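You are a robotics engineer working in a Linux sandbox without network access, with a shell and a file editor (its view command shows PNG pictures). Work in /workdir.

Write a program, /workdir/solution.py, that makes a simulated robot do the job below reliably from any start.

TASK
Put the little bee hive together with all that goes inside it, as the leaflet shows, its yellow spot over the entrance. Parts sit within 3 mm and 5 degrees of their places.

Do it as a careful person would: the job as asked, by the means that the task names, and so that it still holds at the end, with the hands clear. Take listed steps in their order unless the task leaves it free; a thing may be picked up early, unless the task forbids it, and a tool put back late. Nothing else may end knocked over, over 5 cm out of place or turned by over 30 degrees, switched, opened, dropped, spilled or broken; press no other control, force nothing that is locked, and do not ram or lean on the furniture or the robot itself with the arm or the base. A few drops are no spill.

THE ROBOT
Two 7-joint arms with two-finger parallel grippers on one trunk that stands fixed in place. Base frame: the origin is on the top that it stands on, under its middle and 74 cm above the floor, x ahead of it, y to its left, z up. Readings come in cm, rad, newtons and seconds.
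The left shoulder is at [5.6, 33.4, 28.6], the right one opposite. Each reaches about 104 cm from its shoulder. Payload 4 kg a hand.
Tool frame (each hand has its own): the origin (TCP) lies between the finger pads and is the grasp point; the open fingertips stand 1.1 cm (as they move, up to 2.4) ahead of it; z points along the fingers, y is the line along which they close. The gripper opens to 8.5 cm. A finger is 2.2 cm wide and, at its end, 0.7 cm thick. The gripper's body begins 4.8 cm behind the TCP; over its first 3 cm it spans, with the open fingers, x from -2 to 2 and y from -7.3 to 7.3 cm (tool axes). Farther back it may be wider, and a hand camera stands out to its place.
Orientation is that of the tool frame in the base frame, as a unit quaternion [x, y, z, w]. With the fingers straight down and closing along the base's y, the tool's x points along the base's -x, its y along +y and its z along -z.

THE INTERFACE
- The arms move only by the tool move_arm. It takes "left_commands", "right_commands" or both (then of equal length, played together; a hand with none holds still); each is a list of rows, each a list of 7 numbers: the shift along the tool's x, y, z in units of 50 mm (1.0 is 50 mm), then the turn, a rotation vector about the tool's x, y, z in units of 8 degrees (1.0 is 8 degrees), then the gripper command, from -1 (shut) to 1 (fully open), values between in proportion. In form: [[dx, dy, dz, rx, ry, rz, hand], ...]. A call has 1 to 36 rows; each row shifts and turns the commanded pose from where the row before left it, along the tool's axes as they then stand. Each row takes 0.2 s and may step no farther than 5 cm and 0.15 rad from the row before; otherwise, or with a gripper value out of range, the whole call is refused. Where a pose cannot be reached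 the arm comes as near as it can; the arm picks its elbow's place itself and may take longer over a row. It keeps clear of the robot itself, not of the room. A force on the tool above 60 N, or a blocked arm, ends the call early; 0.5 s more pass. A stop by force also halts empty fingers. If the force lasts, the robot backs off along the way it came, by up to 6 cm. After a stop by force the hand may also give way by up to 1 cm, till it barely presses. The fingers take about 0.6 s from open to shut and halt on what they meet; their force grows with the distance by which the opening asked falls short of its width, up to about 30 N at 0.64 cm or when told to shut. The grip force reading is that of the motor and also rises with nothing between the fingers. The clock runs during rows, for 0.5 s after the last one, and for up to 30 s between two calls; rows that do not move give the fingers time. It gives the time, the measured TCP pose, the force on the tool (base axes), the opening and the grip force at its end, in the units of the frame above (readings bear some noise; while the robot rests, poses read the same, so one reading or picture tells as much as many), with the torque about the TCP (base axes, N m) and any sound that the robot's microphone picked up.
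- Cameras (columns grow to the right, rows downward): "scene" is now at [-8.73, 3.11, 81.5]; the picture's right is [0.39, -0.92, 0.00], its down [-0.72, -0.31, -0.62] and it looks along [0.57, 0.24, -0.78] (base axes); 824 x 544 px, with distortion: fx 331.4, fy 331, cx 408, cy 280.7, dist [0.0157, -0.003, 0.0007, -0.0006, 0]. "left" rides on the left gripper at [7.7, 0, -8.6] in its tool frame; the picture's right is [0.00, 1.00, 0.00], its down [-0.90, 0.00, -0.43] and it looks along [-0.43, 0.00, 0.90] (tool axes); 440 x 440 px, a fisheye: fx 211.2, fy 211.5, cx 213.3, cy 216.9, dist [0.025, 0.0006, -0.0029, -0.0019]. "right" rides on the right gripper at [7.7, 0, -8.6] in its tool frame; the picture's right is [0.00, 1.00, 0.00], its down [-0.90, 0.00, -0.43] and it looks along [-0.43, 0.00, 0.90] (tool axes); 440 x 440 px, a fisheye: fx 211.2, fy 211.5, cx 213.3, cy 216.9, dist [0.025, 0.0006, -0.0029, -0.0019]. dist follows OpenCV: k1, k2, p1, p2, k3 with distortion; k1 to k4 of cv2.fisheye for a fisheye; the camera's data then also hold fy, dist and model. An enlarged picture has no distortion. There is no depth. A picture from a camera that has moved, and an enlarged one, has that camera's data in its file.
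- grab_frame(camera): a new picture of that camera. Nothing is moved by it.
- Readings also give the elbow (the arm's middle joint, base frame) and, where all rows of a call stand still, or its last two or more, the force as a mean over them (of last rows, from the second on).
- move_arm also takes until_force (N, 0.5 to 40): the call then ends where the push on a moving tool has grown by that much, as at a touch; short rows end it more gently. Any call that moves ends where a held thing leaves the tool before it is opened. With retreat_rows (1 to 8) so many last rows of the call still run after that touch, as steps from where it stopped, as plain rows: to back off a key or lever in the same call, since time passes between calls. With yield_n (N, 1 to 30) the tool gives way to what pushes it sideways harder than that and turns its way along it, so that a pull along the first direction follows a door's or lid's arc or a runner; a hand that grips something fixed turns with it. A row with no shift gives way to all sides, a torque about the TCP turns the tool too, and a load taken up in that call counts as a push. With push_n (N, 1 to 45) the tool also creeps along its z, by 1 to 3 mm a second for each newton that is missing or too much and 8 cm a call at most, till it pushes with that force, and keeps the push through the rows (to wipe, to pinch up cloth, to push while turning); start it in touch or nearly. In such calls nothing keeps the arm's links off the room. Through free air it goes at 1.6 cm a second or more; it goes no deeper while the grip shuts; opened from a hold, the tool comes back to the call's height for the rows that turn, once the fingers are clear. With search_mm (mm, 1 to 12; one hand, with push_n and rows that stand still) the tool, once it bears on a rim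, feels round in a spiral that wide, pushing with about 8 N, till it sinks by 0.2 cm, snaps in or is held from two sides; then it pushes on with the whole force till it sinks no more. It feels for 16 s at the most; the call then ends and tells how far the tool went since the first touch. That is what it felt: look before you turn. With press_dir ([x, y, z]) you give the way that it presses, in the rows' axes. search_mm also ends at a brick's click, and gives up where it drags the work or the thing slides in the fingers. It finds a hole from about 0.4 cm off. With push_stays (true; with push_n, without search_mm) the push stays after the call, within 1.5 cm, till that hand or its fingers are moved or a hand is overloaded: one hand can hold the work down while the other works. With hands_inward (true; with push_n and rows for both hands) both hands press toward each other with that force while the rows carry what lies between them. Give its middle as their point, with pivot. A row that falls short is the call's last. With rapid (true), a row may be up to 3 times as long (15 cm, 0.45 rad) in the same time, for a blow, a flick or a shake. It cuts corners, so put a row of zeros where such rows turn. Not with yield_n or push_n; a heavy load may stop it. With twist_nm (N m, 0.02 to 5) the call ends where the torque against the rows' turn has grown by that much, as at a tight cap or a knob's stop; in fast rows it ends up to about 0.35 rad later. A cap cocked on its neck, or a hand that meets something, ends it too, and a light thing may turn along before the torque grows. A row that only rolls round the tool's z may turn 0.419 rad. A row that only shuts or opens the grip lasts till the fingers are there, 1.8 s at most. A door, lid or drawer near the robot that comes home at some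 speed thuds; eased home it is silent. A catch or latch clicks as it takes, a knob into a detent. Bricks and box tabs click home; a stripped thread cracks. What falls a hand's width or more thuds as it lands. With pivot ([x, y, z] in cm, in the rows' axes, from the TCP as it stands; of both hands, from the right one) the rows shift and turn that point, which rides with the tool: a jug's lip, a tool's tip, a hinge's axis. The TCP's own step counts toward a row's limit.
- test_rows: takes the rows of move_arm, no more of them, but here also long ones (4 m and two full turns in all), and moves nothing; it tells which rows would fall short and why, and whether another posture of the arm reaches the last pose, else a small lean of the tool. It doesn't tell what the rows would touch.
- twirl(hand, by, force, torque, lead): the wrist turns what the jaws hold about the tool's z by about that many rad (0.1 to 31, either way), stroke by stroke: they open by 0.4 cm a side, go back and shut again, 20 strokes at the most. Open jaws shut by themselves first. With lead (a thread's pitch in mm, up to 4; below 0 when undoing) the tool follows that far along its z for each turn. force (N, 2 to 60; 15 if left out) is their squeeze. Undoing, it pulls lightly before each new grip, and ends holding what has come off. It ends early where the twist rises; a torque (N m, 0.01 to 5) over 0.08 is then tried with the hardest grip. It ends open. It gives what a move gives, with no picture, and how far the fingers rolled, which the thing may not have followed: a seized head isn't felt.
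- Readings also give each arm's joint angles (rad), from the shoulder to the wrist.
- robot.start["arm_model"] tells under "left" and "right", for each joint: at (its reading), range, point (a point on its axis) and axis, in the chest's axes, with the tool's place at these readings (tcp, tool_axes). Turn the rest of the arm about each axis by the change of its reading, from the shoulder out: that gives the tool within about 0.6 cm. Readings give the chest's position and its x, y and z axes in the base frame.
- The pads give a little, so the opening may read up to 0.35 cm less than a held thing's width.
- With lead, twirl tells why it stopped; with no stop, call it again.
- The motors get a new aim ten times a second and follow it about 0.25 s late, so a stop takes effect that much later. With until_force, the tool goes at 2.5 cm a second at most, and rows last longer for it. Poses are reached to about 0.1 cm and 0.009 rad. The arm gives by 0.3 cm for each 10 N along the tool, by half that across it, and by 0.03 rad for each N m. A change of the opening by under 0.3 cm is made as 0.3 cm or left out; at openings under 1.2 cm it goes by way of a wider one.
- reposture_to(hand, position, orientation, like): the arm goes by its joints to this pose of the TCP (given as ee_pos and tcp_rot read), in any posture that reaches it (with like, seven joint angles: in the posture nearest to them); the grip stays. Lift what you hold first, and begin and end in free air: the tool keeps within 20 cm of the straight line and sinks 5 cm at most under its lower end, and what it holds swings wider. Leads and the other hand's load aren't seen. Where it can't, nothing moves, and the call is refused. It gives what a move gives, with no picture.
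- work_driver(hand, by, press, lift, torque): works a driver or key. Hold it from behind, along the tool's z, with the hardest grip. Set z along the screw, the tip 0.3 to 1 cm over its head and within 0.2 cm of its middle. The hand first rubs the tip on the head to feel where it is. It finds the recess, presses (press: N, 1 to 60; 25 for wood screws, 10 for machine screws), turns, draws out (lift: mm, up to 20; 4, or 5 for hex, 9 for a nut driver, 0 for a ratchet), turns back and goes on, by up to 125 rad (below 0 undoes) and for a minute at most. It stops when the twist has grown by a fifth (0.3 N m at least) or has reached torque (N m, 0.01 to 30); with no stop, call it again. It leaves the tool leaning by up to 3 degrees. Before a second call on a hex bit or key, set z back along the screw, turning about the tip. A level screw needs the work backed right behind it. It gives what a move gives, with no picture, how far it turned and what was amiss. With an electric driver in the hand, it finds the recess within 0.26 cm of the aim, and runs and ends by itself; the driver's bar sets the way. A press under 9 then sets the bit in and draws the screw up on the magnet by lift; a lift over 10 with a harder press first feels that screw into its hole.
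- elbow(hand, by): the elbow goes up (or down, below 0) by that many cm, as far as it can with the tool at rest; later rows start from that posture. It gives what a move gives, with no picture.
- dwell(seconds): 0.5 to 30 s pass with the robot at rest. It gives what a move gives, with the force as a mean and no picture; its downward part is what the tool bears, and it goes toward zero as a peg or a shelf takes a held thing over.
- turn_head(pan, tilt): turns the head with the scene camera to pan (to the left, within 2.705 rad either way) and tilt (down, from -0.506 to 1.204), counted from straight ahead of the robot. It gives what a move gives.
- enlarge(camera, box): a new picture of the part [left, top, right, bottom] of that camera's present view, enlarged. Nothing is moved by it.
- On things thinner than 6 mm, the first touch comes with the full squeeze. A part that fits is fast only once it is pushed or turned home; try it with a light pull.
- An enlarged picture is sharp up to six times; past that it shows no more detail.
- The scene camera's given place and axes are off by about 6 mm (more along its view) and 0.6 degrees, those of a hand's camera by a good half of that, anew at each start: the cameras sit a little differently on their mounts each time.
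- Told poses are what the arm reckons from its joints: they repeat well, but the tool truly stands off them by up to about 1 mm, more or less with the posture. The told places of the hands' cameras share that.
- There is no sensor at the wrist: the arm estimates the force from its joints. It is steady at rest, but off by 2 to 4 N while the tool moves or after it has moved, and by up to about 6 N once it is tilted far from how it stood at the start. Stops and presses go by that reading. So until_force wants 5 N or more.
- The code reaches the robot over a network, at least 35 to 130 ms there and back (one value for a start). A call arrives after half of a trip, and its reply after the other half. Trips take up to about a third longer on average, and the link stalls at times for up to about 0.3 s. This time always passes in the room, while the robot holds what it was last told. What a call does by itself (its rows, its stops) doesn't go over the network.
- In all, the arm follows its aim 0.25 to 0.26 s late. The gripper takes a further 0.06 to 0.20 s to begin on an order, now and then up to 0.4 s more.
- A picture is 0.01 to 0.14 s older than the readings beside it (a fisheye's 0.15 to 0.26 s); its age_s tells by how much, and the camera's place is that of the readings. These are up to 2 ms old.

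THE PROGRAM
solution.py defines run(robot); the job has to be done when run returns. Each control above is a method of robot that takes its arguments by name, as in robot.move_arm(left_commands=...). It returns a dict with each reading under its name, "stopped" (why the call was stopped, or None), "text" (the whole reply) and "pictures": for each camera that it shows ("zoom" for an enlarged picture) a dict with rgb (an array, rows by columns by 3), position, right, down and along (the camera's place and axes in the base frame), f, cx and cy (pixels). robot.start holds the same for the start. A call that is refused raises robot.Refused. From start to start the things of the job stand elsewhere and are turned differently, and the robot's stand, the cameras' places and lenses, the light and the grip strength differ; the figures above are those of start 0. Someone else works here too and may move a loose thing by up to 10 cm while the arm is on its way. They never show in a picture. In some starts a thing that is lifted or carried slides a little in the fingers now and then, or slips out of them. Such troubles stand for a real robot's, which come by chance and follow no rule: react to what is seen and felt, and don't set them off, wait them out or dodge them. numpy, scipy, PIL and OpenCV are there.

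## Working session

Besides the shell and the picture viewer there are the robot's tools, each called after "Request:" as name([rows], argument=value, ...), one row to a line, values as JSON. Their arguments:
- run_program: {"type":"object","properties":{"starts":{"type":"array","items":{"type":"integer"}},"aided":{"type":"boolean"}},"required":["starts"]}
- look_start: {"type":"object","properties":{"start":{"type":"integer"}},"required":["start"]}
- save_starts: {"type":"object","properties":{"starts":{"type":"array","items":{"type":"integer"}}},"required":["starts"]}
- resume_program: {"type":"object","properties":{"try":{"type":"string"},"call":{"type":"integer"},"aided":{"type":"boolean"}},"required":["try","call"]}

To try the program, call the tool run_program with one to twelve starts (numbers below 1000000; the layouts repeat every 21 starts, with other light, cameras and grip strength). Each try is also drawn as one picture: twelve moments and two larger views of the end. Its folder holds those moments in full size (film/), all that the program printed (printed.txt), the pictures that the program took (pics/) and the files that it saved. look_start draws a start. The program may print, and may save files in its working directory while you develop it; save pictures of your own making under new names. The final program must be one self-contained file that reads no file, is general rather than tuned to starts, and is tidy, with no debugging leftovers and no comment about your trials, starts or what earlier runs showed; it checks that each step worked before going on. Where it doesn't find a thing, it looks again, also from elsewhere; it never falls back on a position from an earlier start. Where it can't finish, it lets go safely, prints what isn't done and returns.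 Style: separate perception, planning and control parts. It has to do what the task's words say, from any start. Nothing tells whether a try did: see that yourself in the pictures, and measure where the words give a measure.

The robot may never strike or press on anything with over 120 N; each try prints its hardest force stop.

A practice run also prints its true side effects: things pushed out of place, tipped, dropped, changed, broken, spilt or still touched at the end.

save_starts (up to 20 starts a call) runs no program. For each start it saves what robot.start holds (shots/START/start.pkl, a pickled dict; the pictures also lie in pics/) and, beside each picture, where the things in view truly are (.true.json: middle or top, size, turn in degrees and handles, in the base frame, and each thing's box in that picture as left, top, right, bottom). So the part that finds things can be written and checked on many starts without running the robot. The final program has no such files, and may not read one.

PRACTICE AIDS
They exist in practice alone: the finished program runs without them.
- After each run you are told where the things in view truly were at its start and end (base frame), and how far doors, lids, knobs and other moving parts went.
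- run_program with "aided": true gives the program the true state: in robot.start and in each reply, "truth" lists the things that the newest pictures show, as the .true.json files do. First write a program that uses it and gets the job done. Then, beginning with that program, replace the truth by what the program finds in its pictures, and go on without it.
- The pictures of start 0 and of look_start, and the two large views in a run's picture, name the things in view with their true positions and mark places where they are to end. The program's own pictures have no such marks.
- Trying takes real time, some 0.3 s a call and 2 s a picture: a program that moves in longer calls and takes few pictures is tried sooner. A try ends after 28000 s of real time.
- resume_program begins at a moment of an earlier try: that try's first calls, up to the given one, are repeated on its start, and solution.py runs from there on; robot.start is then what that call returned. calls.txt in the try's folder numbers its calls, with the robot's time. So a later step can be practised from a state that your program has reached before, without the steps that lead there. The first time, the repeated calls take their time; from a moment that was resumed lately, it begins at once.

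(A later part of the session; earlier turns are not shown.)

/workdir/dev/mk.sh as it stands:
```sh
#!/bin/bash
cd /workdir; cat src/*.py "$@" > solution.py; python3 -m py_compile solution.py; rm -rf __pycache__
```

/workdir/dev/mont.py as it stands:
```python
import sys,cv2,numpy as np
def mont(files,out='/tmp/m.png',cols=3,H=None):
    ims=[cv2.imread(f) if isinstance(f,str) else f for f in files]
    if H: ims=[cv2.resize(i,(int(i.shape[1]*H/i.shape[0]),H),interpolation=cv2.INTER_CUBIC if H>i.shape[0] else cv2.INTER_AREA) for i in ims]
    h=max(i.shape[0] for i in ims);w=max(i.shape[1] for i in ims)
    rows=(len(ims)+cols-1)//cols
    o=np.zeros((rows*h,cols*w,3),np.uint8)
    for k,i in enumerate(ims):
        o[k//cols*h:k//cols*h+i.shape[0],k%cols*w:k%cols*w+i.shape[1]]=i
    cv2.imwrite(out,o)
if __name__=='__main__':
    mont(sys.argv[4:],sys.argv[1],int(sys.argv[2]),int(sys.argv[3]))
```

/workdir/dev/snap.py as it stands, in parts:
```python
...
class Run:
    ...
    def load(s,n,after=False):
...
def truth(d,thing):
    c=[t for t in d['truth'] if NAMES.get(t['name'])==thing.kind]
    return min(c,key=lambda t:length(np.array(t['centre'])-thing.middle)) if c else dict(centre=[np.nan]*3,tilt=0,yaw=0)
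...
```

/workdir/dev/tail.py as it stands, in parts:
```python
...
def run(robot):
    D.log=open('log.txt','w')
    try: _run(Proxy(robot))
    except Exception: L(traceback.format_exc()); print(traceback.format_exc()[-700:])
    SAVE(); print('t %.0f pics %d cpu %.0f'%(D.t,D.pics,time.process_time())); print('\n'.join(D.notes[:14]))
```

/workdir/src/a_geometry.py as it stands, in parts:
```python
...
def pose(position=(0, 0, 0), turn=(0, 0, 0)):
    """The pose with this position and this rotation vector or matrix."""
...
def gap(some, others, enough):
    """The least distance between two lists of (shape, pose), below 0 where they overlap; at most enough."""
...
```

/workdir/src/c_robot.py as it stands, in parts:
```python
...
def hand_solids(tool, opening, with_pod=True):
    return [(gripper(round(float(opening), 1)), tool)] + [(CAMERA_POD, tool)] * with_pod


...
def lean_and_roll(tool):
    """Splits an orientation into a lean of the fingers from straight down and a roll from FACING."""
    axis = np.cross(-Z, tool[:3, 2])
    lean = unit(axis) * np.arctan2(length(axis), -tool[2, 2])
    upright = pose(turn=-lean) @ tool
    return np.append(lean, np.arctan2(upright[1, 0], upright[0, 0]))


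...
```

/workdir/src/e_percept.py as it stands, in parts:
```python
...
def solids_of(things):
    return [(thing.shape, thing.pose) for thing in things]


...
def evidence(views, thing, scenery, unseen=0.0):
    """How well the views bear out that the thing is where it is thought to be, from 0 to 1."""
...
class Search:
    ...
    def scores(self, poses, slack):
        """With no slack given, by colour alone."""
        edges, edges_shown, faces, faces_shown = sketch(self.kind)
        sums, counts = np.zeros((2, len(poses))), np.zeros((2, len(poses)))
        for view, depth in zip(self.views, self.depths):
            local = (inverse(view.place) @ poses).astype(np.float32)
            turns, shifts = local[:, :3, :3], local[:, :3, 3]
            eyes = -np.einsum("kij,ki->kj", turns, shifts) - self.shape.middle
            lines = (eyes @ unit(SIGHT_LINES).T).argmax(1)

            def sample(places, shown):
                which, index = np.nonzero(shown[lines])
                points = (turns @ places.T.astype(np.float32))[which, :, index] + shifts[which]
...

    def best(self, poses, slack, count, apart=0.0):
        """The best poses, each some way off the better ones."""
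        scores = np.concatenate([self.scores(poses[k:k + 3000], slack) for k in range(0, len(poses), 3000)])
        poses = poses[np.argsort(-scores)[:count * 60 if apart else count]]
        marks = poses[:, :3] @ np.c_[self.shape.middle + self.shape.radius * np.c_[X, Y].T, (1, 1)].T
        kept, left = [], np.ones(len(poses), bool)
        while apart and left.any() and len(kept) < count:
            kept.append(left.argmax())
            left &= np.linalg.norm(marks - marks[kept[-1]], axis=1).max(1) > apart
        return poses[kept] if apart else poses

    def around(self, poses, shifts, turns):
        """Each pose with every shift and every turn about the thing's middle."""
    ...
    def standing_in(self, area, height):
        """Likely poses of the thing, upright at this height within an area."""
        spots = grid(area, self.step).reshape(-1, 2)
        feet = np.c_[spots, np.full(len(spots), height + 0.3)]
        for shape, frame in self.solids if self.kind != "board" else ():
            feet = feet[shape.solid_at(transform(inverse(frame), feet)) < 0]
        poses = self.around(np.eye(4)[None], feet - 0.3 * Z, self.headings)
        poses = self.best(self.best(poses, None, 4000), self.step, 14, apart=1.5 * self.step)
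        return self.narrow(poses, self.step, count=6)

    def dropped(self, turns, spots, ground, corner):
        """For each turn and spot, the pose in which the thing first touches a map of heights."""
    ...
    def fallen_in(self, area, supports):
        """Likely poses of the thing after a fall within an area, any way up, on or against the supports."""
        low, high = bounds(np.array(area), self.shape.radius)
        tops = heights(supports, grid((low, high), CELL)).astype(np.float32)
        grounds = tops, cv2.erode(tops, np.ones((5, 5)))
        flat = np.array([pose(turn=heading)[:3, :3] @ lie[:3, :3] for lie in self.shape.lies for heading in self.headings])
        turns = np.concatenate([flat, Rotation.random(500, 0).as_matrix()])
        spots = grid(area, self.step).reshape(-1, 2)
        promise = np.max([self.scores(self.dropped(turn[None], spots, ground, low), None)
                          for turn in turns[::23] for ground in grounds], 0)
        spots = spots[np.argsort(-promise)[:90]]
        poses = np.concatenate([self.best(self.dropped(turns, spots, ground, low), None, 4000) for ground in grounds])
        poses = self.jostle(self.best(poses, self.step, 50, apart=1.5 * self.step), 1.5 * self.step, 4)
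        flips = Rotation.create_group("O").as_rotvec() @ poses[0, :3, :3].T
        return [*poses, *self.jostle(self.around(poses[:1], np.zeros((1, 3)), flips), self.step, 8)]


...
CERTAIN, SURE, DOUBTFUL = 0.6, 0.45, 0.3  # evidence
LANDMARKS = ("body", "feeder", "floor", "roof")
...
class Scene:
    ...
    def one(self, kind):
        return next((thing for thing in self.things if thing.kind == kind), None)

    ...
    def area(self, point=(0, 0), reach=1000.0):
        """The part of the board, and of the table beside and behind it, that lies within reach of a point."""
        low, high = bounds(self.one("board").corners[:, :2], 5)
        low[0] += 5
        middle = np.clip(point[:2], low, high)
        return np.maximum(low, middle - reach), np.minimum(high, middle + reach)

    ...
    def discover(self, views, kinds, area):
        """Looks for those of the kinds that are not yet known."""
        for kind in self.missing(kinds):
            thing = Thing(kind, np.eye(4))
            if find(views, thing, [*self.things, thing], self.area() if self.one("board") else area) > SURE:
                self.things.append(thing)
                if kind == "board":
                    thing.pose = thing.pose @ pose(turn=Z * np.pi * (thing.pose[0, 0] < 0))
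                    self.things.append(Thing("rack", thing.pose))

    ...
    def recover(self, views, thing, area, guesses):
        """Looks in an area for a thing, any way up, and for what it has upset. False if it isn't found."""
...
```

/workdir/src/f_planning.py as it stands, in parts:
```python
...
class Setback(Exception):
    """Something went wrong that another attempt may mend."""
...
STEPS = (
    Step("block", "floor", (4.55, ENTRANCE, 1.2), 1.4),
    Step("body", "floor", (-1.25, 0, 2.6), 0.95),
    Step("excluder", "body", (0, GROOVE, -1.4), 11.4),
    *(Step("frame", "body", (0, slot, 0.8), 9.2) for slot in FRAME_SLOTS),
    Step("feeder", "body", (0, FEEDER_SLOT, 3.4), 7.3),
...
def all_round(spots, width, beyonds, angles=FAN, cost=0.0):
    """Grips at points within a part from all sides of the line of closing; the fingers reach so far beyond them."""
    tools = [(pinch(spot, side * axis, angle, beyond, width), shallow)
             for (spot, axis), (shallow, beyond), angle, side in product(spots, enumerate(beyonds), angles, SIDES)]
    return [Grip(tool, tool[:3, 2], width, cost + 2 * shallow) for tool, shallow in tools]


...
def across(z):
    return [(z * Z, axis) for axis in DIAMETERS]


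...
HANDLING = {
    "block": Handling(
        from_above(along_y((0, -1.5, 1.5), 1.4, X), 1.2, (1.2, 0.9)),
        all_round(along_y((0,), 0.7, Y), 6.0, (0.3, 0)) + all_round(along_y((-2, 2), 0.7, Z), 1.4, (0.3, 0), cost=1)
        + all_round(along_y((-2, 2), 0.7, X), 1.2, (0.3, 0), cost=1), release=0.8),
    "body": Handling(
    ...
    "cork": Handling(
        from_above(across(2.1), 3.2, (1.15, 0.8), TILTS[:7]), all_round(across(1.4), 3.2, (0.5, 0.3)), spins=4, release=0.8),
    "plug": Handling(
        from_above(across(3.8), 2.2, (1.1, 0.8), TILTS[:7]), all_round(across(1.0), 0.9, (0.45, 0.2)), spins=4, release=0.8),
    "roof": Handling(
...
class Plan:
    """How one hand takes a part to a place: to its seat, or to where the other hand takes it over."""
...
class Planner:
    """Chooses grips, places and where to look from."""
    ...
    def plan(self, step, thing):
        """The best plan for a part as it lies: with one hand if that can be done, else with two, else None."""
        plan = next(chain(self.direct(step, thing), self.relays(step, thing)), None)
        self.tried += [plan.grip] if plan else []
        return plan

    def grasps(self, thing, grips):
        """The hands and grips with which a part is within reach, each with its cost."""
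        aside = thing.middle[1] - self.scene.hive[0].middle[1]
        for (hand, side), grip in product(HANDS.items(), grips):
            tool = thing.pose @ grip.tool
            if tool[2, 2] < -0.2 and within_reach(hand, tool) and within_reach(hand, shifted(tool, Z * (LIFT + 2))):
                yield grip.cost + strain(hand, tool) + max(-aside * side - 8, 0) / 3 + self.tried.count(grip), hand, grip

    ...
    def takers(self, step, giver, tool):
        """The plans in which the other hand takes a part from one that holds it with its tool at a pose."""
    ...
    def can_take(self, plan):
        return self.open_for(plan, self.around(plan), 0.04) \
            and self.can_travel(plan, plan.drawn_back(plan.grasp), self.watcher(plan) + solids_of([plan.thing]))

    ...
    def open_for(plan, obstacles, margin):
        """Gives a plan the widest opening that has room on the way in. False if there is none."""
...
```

View /tmp/m.png

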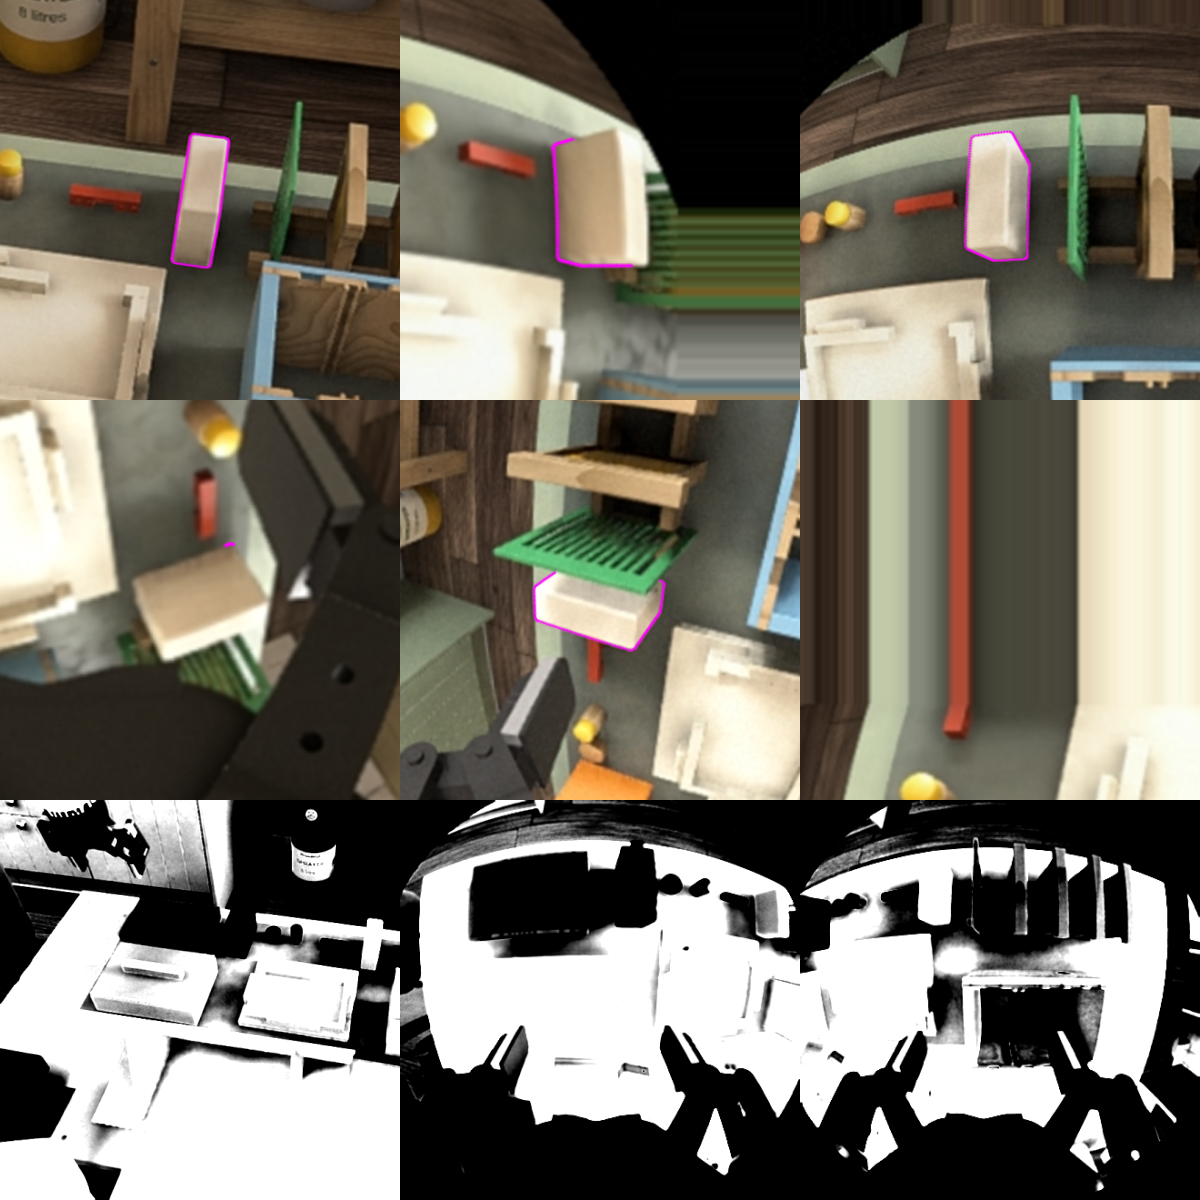

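```bash
cd /workdir && cat > dev/sub.py <<'E'
def sub(f,a,b):
    f=f if '/' in f else __import__('glob').glob('/workdir/src/'+f+'*')[0]
    s=open(f).read(); assert s.count(a)>=1,(f,a); open(f,'w').write(s.replace(a,b,1))
E
python3 - <<'E'
exec(open('/workdir/dev/sub.py').read())
sub('e','''    def best(self, poses, slack, count, apart=0.0):
        """The best poses, each some way off the better ones."""
        scores = np.concatenate([self.scores(poses[k:k + 3000], slack) for k in range(0, len(poses), 3000)])
''','''    def likely(self, poses):
        """The poses whose colour fits nearly as well as the best one's."""
        scores = self.scores(poses, None)
        return poses[np.argsort(-scores)[:np.clip((scores > 0.7 * scores.max()).sum(), 3000, 24000)]]

    def best(self, poses, slack, count, apart=0.0):
        """The best poses, each some way off the better ones."""
        scores = self.scores(poses, slack)
''')
sub('e','''        """With no slack given, by colour alone."""
''','''        """With no slack given, by colour alone."""
        if len(poses) > 3000:
            return np.concatenate([self.scores(some, slack) for some in np.array_split(poses, 2)])
''')
sub('e','self.best(self.best(poses, None, 4000), self.step, 14','self.best(self.likely(poses), self.step, 14')
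sub('e','''self.scores(self.dropped(turn[None], spots, ground, low), None)''','''self.scores(self.dropped(turn[None], spots, ground, low), 2 * self.step)''')
sub('e','''[self.best(self.dropped(turns, spots, ground, low), None, 4000) for ground in grounds]''','''[self.likely(self.dropped(turns, spots, ground, low)) for ground in grounds]''')
E
cat > /tmp/s.py <<'E'
exec(open('/workdir/dev/snap.py').read().split("if __name__")[0])
_find=find
def find(views,thing,*a):
    t0=time.time();r=_find(views,thing,*a);print('%s %.2f %.0fs'%(thing.kind,r,time.time()-t0),end='; ');return r
for name in sys.argv[1:]:
    R=Run(name);sc,V,t,d=R.load(2);t0=time.time()
    sc.discover(V,*d['args'])
    print('\n',name,time.time()-t0,len(sc.things),sc.one('fondant').middle)
E
python3 /tmp/s.py 013_start0 013_start2 > /tmp/a.txt & python3 /tmp/s.py 013_start1 013_start3; wait; cat /tmp/a.txt
```

```text
board 0.59 16s; fondant 0.85 11s; frame 0.77 6s; frame 0.81 6s; frame 0.83 5s; frame 0.77 5s; excluder 0.76 7s; crown 0.85 6s; block 0.86 9s; plug 0.81 6s; cork 0.88 11s; 
 013_start1 89.75345182418823 16 [72.93  0.39  4.3 ]
board 0.60 15s; fondant 0.87 10s; frame 0.77 5s; frame 0.82 5s; frame 0.85 6s; frame 0.73 6s; excluder 0.72 6s; crown 0.78 7s; block 0.84 11s; plug 0.85 7s; cork 0.81 11s; 
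 013_start3 90.00825715065002 16 [68.15  5.42  4.3 ]
board 0.59 16s; fondant 0.81 10s; frame 0.78 7s; frame 0.85 5s; frame 0.86 6s; frame 0.77 6s; excluder 0.68 6s; crown 0.87 7s; block 0.88 9s; plug 0.89 6s; cork 0.85 11s; 
 013_start0 89.49266147613525 16 [72.91  0.47  4.3 ]
board 0.68 15s; fondant 0.87 10s; frame 0.76 6s; frame 0.82 5s; frame 0.83 6s; frame 0.75 5s; excluder 0.72 7s; crown 0.90 7s; block 0.83 12s; plug 0.86 7s; cork 0.87 11s; 
 013_start2 90.61250448226929 16 [68.13  5.44  4.3 ]
```

```bash
cd /workdir && cat dev/plan2.py; cat > /tmp/s2.py <<'E'
exec(open('/workdir/dev/snap.py').read().split("if __name__")[0])
R=Run('013_start2')
for n in (91,95,97):
    sc,V,t,d=R.load(n);t0=time.time()
    r=sc.recover(V,t,*d['args']);print(n,r,t.middle,t.pose[:3,2],'%.2f'%evidence(V,t,sc.things),truth(d,t),time.time()-t0)
    P=Planner(sc);st=STEPS[11];h=HANDLING['plug']
    for nm,G in (('pinch',h.pinches),('grips',h.grips)):
        pl=[Plan(t,hand,g,sc.one('board')) for c,hand,g in P.grasps(t,G)]
        a=[p for p in pl if P.open_for(p,P.around(p),.04)];b=[p for p in a if P.can_take(p)]
        print(nm,len(pl),len(a),len(b),[ (p.hand,np.degrees(lean_and_roll(p.grasp)).round(),len(list(islice(P.takers(st,p,p.grasp),3)))) for p in b[:5]])
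        if pl: 
            g=[(max(gap(hand_solids(p.grasp,p.grip.width+.35),solids_of([o]),1) for o in [o]),o.kind) for p in pl for o in ()]
            best=max(pl,key=lambda p:gap(hand_solids(p.grasp,p.grip.width+.35),P.around(p),1));print('  best',np.degrees(lean_and_roll(best.grasp)),[(o.kind,round(float(gap(hand_solids(best.grasp,best.grip.width+.35),solids_of([o]),1)),2)) for o in sc.things if gap(hand_solids(best.grasp,best.grip.width+.35),solids_of([o]),1)<1])
E
python3 /tmp/s2.py
```

```text
import sys;sys.path.insert(0,'/workdir/dev')
from plan1 import *
rs=np.random.default_rng(int(sys.argv[1]));N=int(sys.argv[2]);kinds=sys.argv[3:]
def state(O,k):
    sc,P=mk(O)
    for st in STEPS[:k]:
        th=P.next_part(st);th.pose=P.seat(st);sc.hive.append(th)
    return sc,P
for k,st in enumerate(STEPS):
  if kinds and st.kind not in kinds or k in(4,5): continue
  for li,lie in enumerate(SHAPES[st.kind].lies):
    if li in(2,4) or st.kind in ROUND and li==3 or st.kind=='fondant' and li==5: continue
    out=[];T=time.time()
    for n in range(N):
        O=[(63,13,0),(58,13,0),(58,18,0)][n%3];sc,P=state(O,k);th=P.next_part(st);home=th.middle
        for _ in range(300):
            c=home+(P.seat(st)[:3,3]-home)*rs.uniform(0,1)+rs.normal(0,4,3);c[2]=BOARD_HEIGHT
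            th.pose=pose(c,Z*rs.uniform(0,7))@pose(-transform(lie,th.shape.middle)*(1,1,0))@lie
            if (abs((th.middle-O)[:2])<(15,42)).all() and gap(solids_of([th]),solids_of(t for t in sc.things if t is not th and t.kind!='board'),1)>0.2: break
        else: out.append('?');continue
        relabel(th);seq='';p0=th.pose
        try:
            p=P.plan(st,th);le=lambda t:round(np.degrees(length(lean_and_roll(t)[:3])))
            seq='%s%d>%d'%(p.hand[0],le(p.grasp),le(p.tool()))
            if p.taker: seq+=',%d>%d'%(le(p.seat()@p.taker.grip.tool),le(p.taker.tool()))
            if not route(p.hand,P.post(p.hand),p.drawn_back(p.grasp),lambda t:hand_solids(t,p.opening),P.around(p)+solids_of([th]),4): seq+='NOWAY'
        except Setback as e: seq+='FAIL(%s %s)'%(str(e)[3:7],(transform(p0,th.shape.middle)-O)[:2].round())
        out.append(seq)
    print(k,st.kind,'lie',li,'%.0fs'%(time.time()-T),' '.join(out),flush=True)
91 True [70.48 21.84  4.23] [-0.96 -0.    0.29] 0.77 {'name': 'queen cell plug', 'centre': [70.6, 22.0, 4.1], 'size': [2.2, 2.2, 3.8], 'yaw': 93.0, 'tilt': 75, 'foot_top_z': [2.3, 5.9]} 17.122205018997192
pinch 206 0 0 []
  best [-0.01  1.97  0.    0.21] [('rack', 0.24), ('plug', 0.0)]
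grips 218 0 0 []
  best [ -18.34  -67.31    0.   -115.28] [('body', -3.88), ('feeder', -4.02), ('floor', -1.84), ('board', -0.06), ('rack', -0.1), ('fondant', -3.72), ('frame', -1.54), ('frame', -0.31), ('frame', -2.1), ('excluder', -1.67), ('crown', -3.75), ('plug', 0.2), ('cork', -0.3)]
95 True [60.87 17.85  3.15] [-1.    0.06  0.01] 0.81 {'name': 'queen cell plug', 'centre': [61.0, 17.9, 3.2], 'size': [2.2, 2.2, 3.8], 'yaw': 86.0, 'tilt': 90, 'foot_top_z': [1.8, 4.6]} 17.519386768341064
pinch 164 0 0 []
  best [ 0.89 15.4  -0.   -3.31] [('floor', 0.56), ('plug', 0.0)]
grips 36 0 0 []
  best [  5.78 -76.41   0.   153.4 ] [('body', -3.28), ('feeder', -1.46), ('floor', -2.43), ('board', -2.31), ('fondant', -1.48), ('frame', -2.07), ('frame', -1.78), ('frame', -0.49), ('frame', -1.95), ('excluder', -1.8), ('block', -0.48), ('plug', 0.2)]
97 True [61.   17.81  3.18] [-1.    0.06 -0.  ] 0.82 {'name': 'queen cell plug', 'centre': [61.0, 17.9, 3.2], 'size': [2.2, 2.2, 3.8], 'yaw': 86.0, 'tilt': 90, 'foot_top_z': [1.8, 4.6]} 17.363840103149414
pinch 163 0 0 []
  best [ 0.92 14.84 -0.   -3.55] [('floor', 0.6), ('plug', 0.0)]
grips 28 0 0 []
  best [  5.48 -76.98   0.   153.22] [('body', -3.39), ('feeder', -1.5), ('floor', -2.48), ('board', -2.2), ('fondant', -1.45), ('frame', -2.16), ('frame', -1.85), ('frame', -0.43), ('frame', -1.98), ('excluder', -1.83), ('block', -0.47), ('plug', 0.2)]
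```

```bash
cd /workdir && python3 - <<'E'
exec(open('/workdir/dev/sub.py').read())
sub('f','''TILTS[:7]), all_round(across(1.0), 0.9, (0.45, 0.2)), spins=4, release=0.8),''','''TILTS[:7]),
        all_round(across(1.2), 1.2, (0.6, 0.3)) + all_round(across(0.55), 0.9, (0.4,), cost=3), spins=4, release=0.8),''')
sub('e','''            if find(views, thing, [*self.things, thing], self.area() if self.one("board") else area) > SURE:''','''            least = SURE if kind in (*LANDMARKS, "board") else CERTAIN
            if find(views, thing, [*self.things, thing], self.area() if self.one("board") else area) > least:''')
sub('/workdir/dev/plan2.py',"p=P.plan(st,th);le=","p=P.plan(st,th)\n            if not p: raise Setback('no plan')\n            le=")
E
python3 /tmp/s2.py; dev/mk.sh dev/tail.py
```

```text
91 True [70.48 21.84  4.23] [-0.96 -0.    0.29] 0.77 {'name': 'queen cell plug', 'centre': [70.6, 22.0, 4.1], 'size': [2.2, 2.2, 3.8], 'yaw': 93.0, 'tilt': 75, 'foot_top_z': [2.3, 5.9]} 16.04844903945923
pinch 317 0 0 []
  best [ 13.13 -13.61   0.    -5.83] [('rack', 0.3), ('plug', 0.0)]
grips 218 0 0 []
  best [ -18.34  -67.31    0.   -115.28] [('body', -3.88), ('feeder', -4.02), ('floor', -1.84), ('board', -0.06), ('rack', -0.1), ('fondant', -3.72), ('frame', -1.54), ('frame', -0.31), ('frame', -2.1), ('excluder', -1.67), ('crown', -3.75), ('plug', 0.2), ('cork', -0.3)]
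95 True [60.87 17.85  3.15] [-1.    0.06  0.01] 0.81 {'name': 'queen cell plug', 'centre': [61.0, 17.9, 3.2], 'size': [2.2, 2.2, 3.8], 'yaw': 86.0, 'tilt': 90, 'foot_top_z': [1.8, 4.6]} 16.564711570739746
pinch 245 5 3 [('left', array([ 1., 15., -0., -3.]), 3), ('left', array([ 1., 15., -0., -3.]), 3), ('left', array([-14.,  16.,   0.,  -5.]), 3)]
  best [ 0.89 15.4  -0.   -3.31] [('floor', 0.47), ('plug', 0.14)]
grips 36 0 0 []
  best [  5.78 -76.41   0.   153.4 ] [('body', -3.28), ('feeder', -1.46), ('floor', -2.43), ('board', -2.31), ('fondant', -1.48), ('frame', -2.07), ('frame', -1.78), ('frame', -0.49), ('frame', -1.95), ('excluder', -1.8), ('block', -0.48), ('plug', 0.2)]
97 True [61.   17.81  3.18] [-1.    0.06 -0.  ] 0.82 {'name': 'queen cell plug', 'centre': [61.0, 17.9, 3.2], 'size': [2.2, 2.2, 3.8], 'yaw': 86.0, 'tilt': 90, 'foot_top_z': [1.8, 4.6]} 17.758567571640015
pinch 243 5 4 [('left', array([ 1., 15., -0., -4.]), 3), ('left', array([ 1., 15., -0., -4.]), 3), ('left', array([-14.,  16.,   0.,  -6.]), 3), ('left', array([16., 14., -0., -2.]), 3)]
  best [ 0.92 14.84 -0.   -3.55] [('floor', 0.54), ('plug', 0.03)]
grips 28 0 0 []
  best [  5.48 -76.98   0.   153.22] [('body', -3.39), ('feeder', -1.5), ('floor', -2.48), ('board', -2.2), ('fondant', -1.45), ('frame', -2.16), ('frame', -1.85), ('frame', -0.43), ('frame', -1.98), ('excluder', -1.83), ('block', -0.47), ('plug', 0.2)]
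```

```bash
cd /workdir && sed -i "s|    D.log=open('log.txt','w')|    D.log=open('log.txt','w'); L(__import__('os').getcwd(), list(robot.start))|" dev/tail.py && dev/mk.sh dev/tail.py
```

```text
(no output)
```

Request:
run_program(starts=[4,5,6,7], aided=true)

```text
start 4: the program ran to its end; ended at 754 s after 467 calls; force stops 0; side effects: none; picture: runs/014_start4/film.png
truly, at the start (base frame, cm): entrance block middle [69.5, 13.5, 1.6], turned 90.0 degrees; hive body middle [49.5, -9.0, 5.9], turned 90.0 degrees; wax frame middle [66.5, -21.0, 6.0], turned 90.0 degrees; wax frame middle [66.5, -16.0, 6.0], turned 90.0 degrees; wax frame middle [66.5, -11.0, 6.0], turned 90.0 degrees; wax frame middle [66.5, -6.0, 6.0], turned 90.0 degrees; queen excluder middle [66.5, -1.0, 7.0], turned 90.0 degrees; frame feeder middle [67.0, 34.0, 4.7], turned 90.0 degrees; fondant block middle [68.0, 5.5, 4.3], turned 90.0 degrees; crown board middle [67.0, 50.0, 2.8], turned 90.0 degrees; queen cell plug middle [69.5, 22.0, 3.0], turned 90.0 degrees; feed hole cork middle [69.5, 27.2, 2.0], turned 90.0 degrees; hive roof middle [50.0, 47.0, 4.5], turned 90.0 degrees; hive leaflet middle [28.9, 24.6, 13.3], turned 85.0 degrees; hive floor middle [53.3, 18.0, 2.7], turned 90.0 degrees; hive board middle [58.0, 18.0, 1.8], turned 90.0 degrees
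truly, at the end (base frame, cm): hive body middle [51.9, 18.1, 8.5], turned 90.0 degrees; hive roof middle [52.0, 18.1, 16.3], turned 90.0 degrees; hive leaflet middle [28.9, 24.6, 13.3], turned 85.0 degrees; hive floor middle [53.2, 18.0, 2.7], turned 90.0 degrees; hive board middle [58.0, 18.0, 1.8], turned 90.0 degrees
The hive is together.
t 754 pics 245 cpu 211
179 Setback go the part slipped out
189 found excluder [66.82 -1.17  6.95] [-0.   0.  -0.5] rr [ 0.02 -0.17 -0.05]
246 lower failed excluder [0.01 0.   1.15] tilt 1.6 turn 0.2
270 lower failed excluder [0.03 0.06 1.18] tilt 1.4 turn 0.2
293 lower failed excluder [0.02 0.06 1.1 ] tilt 1.6 turn 0.1

start 5: the program ran to its end; ended at 1325 s after 879 calls; force stops 0; side effects: none; picture: runs/014_start5/film.png
truly, at the start (base frame, cm): entrance block middle [69.5, 8.5, 1.6], turned 90.0 degrees; hive body middle [49.5, -14.0, 5.9], turned 90.0 degrees; wax frame middle [66.5, -26.0, 6.0], turned 90.0 degrees; wax frame middle [66.5, -21.0, 6.0], turned 90.0 degrees; wax frame middle [66.5, -16.0, 6.0], turned 90.0 degrees; wax frame middle [66.5, -11.0, 6.0], turned 90.0 degrees; queen excluder middle [66.5, -6.0, 7.0], turned 90.0 degrees; frame feeder middle [67.0, 29.0, 4.7], turned 90.0 degrees; fondant block middle [68.0, 0.5, 4.3], turned 90.0 degrees; crown board middle [67.0, 45.0, 2.8], turned 90.0 degrees; queen cell plug middle [69.5, 17.0, 3.0], turned 90.0 degrees; feed hole cork middle [69.5, 22.2, 2.0], turned 90.0 degrees; hive roof middle [50.0, 42.0, 4.5], turned 90.0 degrees; hive leaflet middle [29.5, 23.2, 13.3], turned 95.0 degrees; hive floor middle [53.2, 13.0, 2.7], turned 90.0 degrees; hive board middle [58.0, 13.0, 1.8], turned 90.0 degrees
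truly, at the end (base frame, cm): hive body middle [52.0, 13.1, 8.5], turned 89.0 degrees; hive roof middle [52.1, 13.2, 16.3], turned 89.0 degrees; hive leaflet middle [29.5, 23.2, 13.3], turned 95.0 degrees; hive floor middle [53.3, 13.0, 2.7], turned 90.0 degrees; hive board middle [58.0, 13.0, 1.8], turned 90.0 degrees
The hive is together.
t 1325 pics 470 cpu 402
623 lower failed roof [ 0.33  0.08 -0.01] tilt 0.1 turn 1.9
641 lower failed roof [ 0.37  0.09 -0.02] tilt 0.1 turn 2.4
661 lower failed roof [ 0.41  0.11 -0.02] tilt 0.1 turn 2.3
680 lower failed roof [ 0.29  0.06 -0.02] tilt 0.1 turn 2.4
702 lower failed roof [0.32 0.14 0.01] tilt 0.1 turn 2.2
723 lower failed roof [ 0.32  0.   -0.  ] tilt 0.1 turn 2.0
728 Setback insert the part does not go in
753 found roof [50.05 41.92  4.5 ] [0.  0.  0.5] rr [ 0.05  0.02 -0.  ]
817 lower failed roof [0.38 0.06 0.03] tilt 0.1 turn 1.9
835 lower failed roof [0.38 0.11 0.01] tilt 0.1 turn 2.3
856 lower failed roof [ 0.45  0.09 -0.01] tilt 0.1 turn 2.2
874 lower failed roof [0.24 0.11 0.  ] tilt 0.3 turn 1.9
892 lower failed roof [0.41 0.07 0.01] tilt 0.2 turn 1.9
910 lower failed roof [ 0.35 -0.05  0.01] tilt 0.2 turn 2.1

start 6: the program ran to its end; ended at 644 s after 400 calls; force stops 0; side effects: none; picture: runs/014_start6/film.png
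truly, at the start (base frame, cm): entrance block middle [69.5, 13.5, 1.6], turned 90.0 degrees; hive body middle [49.5, -9.0, 5.9], turned 90.0 degrees; wax frame middle [66.5, -21.0, 6.0], turned 90.0 degrees; wax frame middle [66.5, -16.0, 6.0], turned 90.0 degrees; wax frame middle [66.5, -11.0, 6.0], turned 90.0 degrees; wax frame middle [66.5, -6.0, 6.0], turned 90.0 degrees; queen excluder middle [66.5, -1.0, 7.0], turned 90.0 degrees; frame feeder middle [67.0, 34.0, 4.7], turned 90.0 degrees; fondant block middle [68.0, 5.5, 4.3], turned 90.0 degrees; crown board middle [67.0, 50.0, 2.8], turned 90.0 degrees; queen cell plug middle [69.5, 22.0, 3.0], turned 90.0 degrees; feed hole cork middle [69.5, 27.2, 2.0], turned 90.0 degrees; hive roof middle [50.0, 47.0, 4.5], turned 90.0 degrees; hive leaflet middle [28.5, 23.7, 13.3], turned 84.0 degrees; hive floor middle [53.3, 18.0, 2.7], turned 90.0 degrees; hive board middle [58.0, 18.0, 1.8], turned 90.0 degrees
truly, at the end (base frame, cm): hive body middle [52.0, 18.0, 8.5], turned 90.0 degrees; hive roof middle [52.0, 18.0, 16.3], turned 89.0 degrees; hive leaflet middle [28.5, 23.7, 13.3], turned 84.0 degrees; hive floor middle [53.3, 18.0, 2.7], turned 90.0 degrees; hive board middle [58.0, 18.0, 1.8], turned 90.0 degrees
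The hive is together.
t 644 pics 219 cpu 180

start 7: the program ran to its end; ended at 613 s after 403 calls; force stops 0; side effects: none; picture: runs/014_start7/film.png
truly, at the start (base frame, cm): entrance block middle [69.5, 13.5, 1.6], turned 90.0 degrees; hive body middle [49.5, -9.0, 5.9], turned 90.0 degrees; wax frame middle [66.5, -21.0, 6.0], turned 90.0 degrees; wax frame middle [66.5, -16.0, 6.0], turned 90.0 degrees; wax frame middle [66.5, -11.0, 6.0], turned 90.0 degrees; wax frame middle [66.5, -6.0, 6.0], turned 90.0 degrees; queen excluder middle [66.5, -1.0, 7.0], turned 90.0 degrees; frame feeder middle [67.0, 34.0, 4.7], turned 90.0 degrees; fondant block middle [68.0, 5.5, 4.3], turned 90.0 degrees; crown board middle [67.0, 50.0, 2.8], turned 90.0 degrees; queen cell plug middle [69.5, 22.0, 3.0], turned 90.0 degrees; feed hole cork middle [69.5, 27.2, 2.0], turned 90.0 degrees; hive roof middle [50.0, 47.0, 4.5], turned 90.0 degrees; hive leaflet middle [29.7, 23.4, 13.3], turned 94.0 degrees; hive floor middle [53.3, 18.0, 2.7], turned 90.0 degrees; hive board middle [58.0, 18.0, 1.8], turned 90.0 degrees
truly, at the end (base frame, cm): hive body middle [52.1, 17.9, 8.5], turned 90.0 degrees; hive roof middle [52.1, 18.1, 16.3], turned 91.0 degrees; hive leaflet middle [29.7, 23.4, 13.3], turned 94.0 degrees; hive floor middle [53.3, 18.0, 2.7], turned 90.0 degrees; hive board middle [58.0, 18.0, 1.8], turned 90.0 degrees
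The hive is together.
t 613 pics 216 cpu 181
```

```bash
cd /workdir; head -1 runs/014_start4/log.txt; awk '/===== excluder/{f=1} /===== frame/{f=0} f' runs/014_start4/log.txt | cut -c1-200 | head -90
```

```text
   0.0 /workdir/runs/014_start4 ['stopped', 'text', 'time_s', 'left_ee_pos', 'left_tcp_rot', 'left_ft_force', 'left_ft_torque', 'left_grip_width', 'left_grasp_force', 'left_joint angles', 'left_elbow', 'right_ee_pos', 'right_tcp_rot', 'right_ft_force', 'right_ft_torque', 'right_grip_width', 'right_grasp_force', 'right_joint angles', 'right_elbow', 'chest position', 'chest axes', 'head pan, tilt', 'truth', 'pictures', 'arm_model']
 160.2 ===== excluder
 160.2  plan right [ -0. -23.  -0.] [ -0. -23.  -0.] w 0.4 open 2.4
 160.2  > pick
 168.1   #17 refresh cpu 0.1 [0.83 0.89 0.75 0.88 0.93 0.74 0.74 0.71 0.84 0.85 0.76 0.75 0.94 0.85 0.82 0.88]
 168.1   #18 confirm True excluder [66.44 -1.1   6.95] [-0. -0.  0.] moved [-0.04 -0.03 -0.  ] ev 0.85 [0.88, 0.81]  true [66.5, -1.0, 7.0] y90.0 t0 err [-0.06 -0.1  -0.05] cpu 0.6
 173.5    feel True [-0.05 -0.02 -0.04] F [ 2.  -0.2  0.1]
 173.5   #19 confirm True excluder [66.47 -1.14  6.95] [-0.  -0.  -0.1] moved [ 0.04 -0.04 -0.  ] ev 0.78 [0.81, 0.77]  true [66.5, -1.0, 7.0] y90.0 t0 err [-0.03 -0.14 -0.05] cpu 0.7
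 175.5  grasped 0.36 15.7 F [ 1.8  0.1 -0.3]
 175.5  > carry
 176.9    feel True [-0.05 -0.03 -0.02] F [ 1.3 -0.1  0. ]
 178.6    stop: stopped in row 6 (right hand): the held thing left the tool; the commanded pose is now the [[0.9, -1.0, 1.1]]
 178.6 !! Setback go the part slipped out
 178.6  > back_off
 181.0  > search
 188.8   #20 recover True excluder [66.82 -1.17  6.95] [-0.   0.  -0.5] moved [  0.43   0.04 -13.11] ev 0.72 [0.92, 0.9, 0.56, 0.85]  true [66.8, -1.0, 7.0] y90.0 t0 err [ 0.02 -0.17 -0.05] cpu 17.7
 188.8 !! found excluder [66.82 -1.17  6.95] [-0.   0.  -0.5] rr [ 0.02 -0.17 -0.05]
 188.8  plan right [ -0. -32.  -1.] [ -0. -32.  -0.] w 0.4 open 2.4
 188.8  > pick
 212.8   #21 refresh cpu 0.1 [0.83 0.88 0.74 0.88 0.94 0.75 0.78 0.73 0.83 0.84 0.74 0.67 0.94 0.86 0.82 0.88]
 212.8   #22 confirm True excluder [66.81 -1.11  6.95] [-0.   0.  -0.8] moved [-0.01  0.06 -0.  ] ev 0.81 [0.85, 0.79]  true [66.8, -1.0, 7.0] y90.0 t0 err [ 0.01 -0.11 -0.05] cpu 0.6
 218.2    feel True [-0.05  0.05 -0.02] F [ 1.3 -0.6  0.9]
 218.2   #23 confirm True excluder [66.82 -1.12  6.95] [-0.   0.  -0.5] moved [ 0.01 -0.01 -0.  ] ev 0.77 [0.82, 0.77]  true [66.8, -1.0, 7.0] y90.0 t0 err [ 0.02 -0.12 -0.05] cpu 0.6
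 220.2  grasped 0.36 15.7 F [ 1.3 -0.4  0.9]
 220.2  > carry
 221.6    feel True [ 0.05 -0.03  0.01] F [ 2.2 -1.  -0.5]
 227.0   #24 measure True excluder [51.9  20.88 22.21] [0.1 0.1 0.1] moved [ 0.04 -0.09  0.01] ev 0.78 [0.77, 0.71, 0.85] hive 0.82 true [51.9, 21.0, 22.2] y90.0 t0 err [ 0.   -0.12  0.01] cpu 1.2
 227.0    held miss [-0.07 -0.17 14.06] tilt 0.2 turn 0.3 true [-0.1  -0.1  14.05]
 230.3    feel True [0.03 0.06 0.03] F [ 0.7 -0.7 -0.3]
 230.3   #25 measure True excluder [52.   21.1  20.36] [ 0.1  0.2 -0.5] moved [ 0.03 -0.03 -0.01] ev 0.76 [0.75, 0.68, 0.86] hive 0.84 true [52.0, 21.2, 20.4] y89.0 t0 err [ 0.   -0.1  -0.04] cpu 1.4
 230.3    held miss [ 0.03  0.06 12.21] tilt 0.3 turn 0.3 true [-0.    0.1  12.25]
 235.0    settle [0.09 0.06 0.06] 0.007
 235.0  align True
 237.4    feel True [-0.   -0.03  0.03] F [ 2.3 -0.6  0.1]
 244.2    feel True [ 0.09 -0.03  0.51] F [ 2.5 -1.4  6.9]
 246.3    stop: stopped in row 7 (right hand): the force on the tool changed by as much as was asked; the  [[3.2, -1.5, 0.4]]
 246.3    feel False [ 0.19 -0.06  1.26] F [ 3.2 -1.5  0.4]
 246.3   #26 measure True excluder [52.07 21.03  9.3 ] [-0.   1.6 -0.1] moved [-0.17  0.06 -0.03] ev 0.61 [0.91, 0.61, 0.51] hive 0.76 true [52.0, 21.1, 9.4] y90.0 t2 err [ 0.07 -0.07 -0.1 ] cpu 1.2
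 246.3    held miss [0.01 0.   1.15] tilt 1.6 turn 0.2 true [ 0.01 -0.    1.15]
 246.3 !! lower failed excluder [0.01 0.   1.15] tilt 1.6 turn 0.2
 253.3    feel True [0.03 0.01 0.1 ] F [ 2.9 -1.1  0.7]
 253.3   #27 measure True excluder [52.05 21.   20.5 ] [-0.2 -0.5 -0. ] moved [-0.01 -0.02  0.05] ev 0.77 [0.85, 0.7, 0.85] hive 0.83 true [52.1, 21.1, 20.5] y90.0 t1 err [-0.05 -0.1  -0.  ] cpu 1.2
 253.3    held miss [ 0.23 -0.01 12.35] tilt 0.6 turn 0.1 true [ 0.21 -0.   12.35]
 255.8    feel True [ 0.06 -0.04 -0.03] F [ 2.1 -0.8 -0.7]
 255.8   #28 measure True excluder [51.88 20.94 20.42] [-0.3  0.  -0.1] moved [ 0.01 -0.    0.1 ] ev 0.76 [0.8, 0.69, 0.83] hive 0.83 true [51.9, 21.0, 20.3] y90.0 t0 err [-0.02 -0.06  0.12] cpu 1.2
 255.8    held miss [ 0.05 -0.07 12.27] tilt 0.3 turn 0.1 true [ 0.01 -0.1  12.15]
 259.3    settle [-0.01  0.06  0.02] 0.007
 259.3  align True
 261.6    feel True [ 0.02 -0.05  0.02] F [ 1.8 -1.5  1.3]
 268.4    feel True [0.15 0.05 0.61] F [ 2.9 -0.2  6.8]
 270.4    stop: stopped in row 7 (right hand): the force on the tool changed by as much as was asked; the  [[3.5, -0.1, -0.2]]
 270.4    feel False [0.21 0.01 1.39] F [ 3.5 -0.1 -0.2]
 270.4   #29 measure True excluder [52.   21.09  9.33] [ 0.5  1.3 -0.1] moved [-0.11  0.05 -0.12] ev 0.61 [0.9, 0.63, 0.41] hive 0.80 true [52.0, 21.1, 9.4] y90.0 t2 err [ 0.   -0.01 -0.07] cpu 1.3
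 270.4    held miss [0.03 0.06 1.18] tilt 1.4 turn 0.2 true [ 0.11 -0.    1.15]
 270.4 !! lower failed excluder [0.03 0.06 1.18] tilt 1.4 turn 0.2
 277.5    feel True [-0.01 -0.03  0.06] F [ 1.2 -0.7  1.2]
 277.5   #30 measure True excluder [52.06 20.95 20.5 ] [-0.2 -0.7  0.4] moved [ 0.01 -0.06  0.09] ev 0.77 [0.87, 0.69, 0.86] hive 0.82 true [52.1, 21.0, 20.5] y90.0 t1 err [-0.04 -0.05  0.  ] cpu 1.2
 277.5    held miss [ 0.26 -0.07 12.35] tilt 0.7 turn 0.3 true [ 0.21 -0.1  12.35]
 282.1    settle [-0.11 -0.02 -0.07] 0.008
 282.1  align True
 284.4    feel True [ 0.08 -0.01  0.04] F [ 0.9 -2.5  1. ]
 291.2    feel True [0.05 0.07 0.51] F [ 2.  -1.2  7. ]
 293.2    stop: stopped in row 7 (right hand): the force on the tool changed by as much as was asked; the  [[0.6, -1.3, 0.3]]
 293.2    feel False [0.3  0.02 1.25] F [ 0.6 -1.3  0.3]
 293.2   #31 measure True excluder [52.08 21.12  9.25] [ 0.4  1.5 -0. ] moved [-0.15  0.06 -0.06] ev 0.64 [0.92, 0.6, 0.0] hive 0.76 true [52.0, 21.1, 9.4] y90.0 t2 err [ 0.08  0.02 -0.15] cpu 1.1
 293.2    held miss [0.02 0.06 1.1 ] tilt 1.6 turn 0.1 true [ 0.01 -0.    1.15]
 293.2 !! lower failed excluder [0.02 0.06 1.1 ] tilt 1.6 turn 0.1
 300.0    feel True [-0.01  0.03 -0.07] F [ 0.5 -1.3  1.1]
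 300.0   #32 measure True excluder [51.92 21.03 20.39] [-0.3 -0.  -0.2] moved [-0.08 -0.04  0.1 ] ev 0.75 [0.89, 0.69, 0.83] hive 0.83 true [52.0, 21.1, 20.4] y90.0 t0 err [-0.08 -0.07 -0.01] cpu 1.2
 300.0    held miss [ 0.17 -0.05 12.23] tilt 0.3 turn 0.2 true [ 0.11 -0.   12.25]
 302.5    settle [0.04 0.03 0.08] 0.006
 302.5  align True
 304.9    feel True [ 0.01  0.03 -0.05] F [ 1.3 -1.4  1.7]
 311.7    feel True [0.02 0.05 0.01] F [ 2.4 -1.4  1.4]
 313.5    feel True [0.05 0.02 0.13] F [ 3.6 -1.8  4.4]
 313.5   #33 measure True excluder [51.8  21.17  8.16] [ 0.4 -0.5  0.5] moved [ 0.05  0.03 -0.03] ev 0.64 [0.97, 0.59, 0.0] hive 0.86 true [51.8, 21.2, 8.2] y90.0 t0 err [ 0.   -0.03 -0.04] cpu 1.1
 313.5    held miss [-0.02  0.05  0.01] tilt 0.6 turn 0.2 true [-0.08  0.    0.05]
 313.5  lower True
 313.5  > let_go
 318.1   #34 measure True excluder [51.85 21.15  8.13] [ 0.2 -0.3  0.1] moved [ 0.03  0.03 -0.02] ev 0.73 [0.98, 0.73, 0.31] hive 0.84 true [51.9, 21.2, 8.2] y90.0 t0 err [-0.05 -0.05 -0.07] cpu 1.2
 318.1  inspect [ 0.05  0.02 -0.02] tilt 0.4 turn 0.1 true [ 0.02 -0.    0.05]
```

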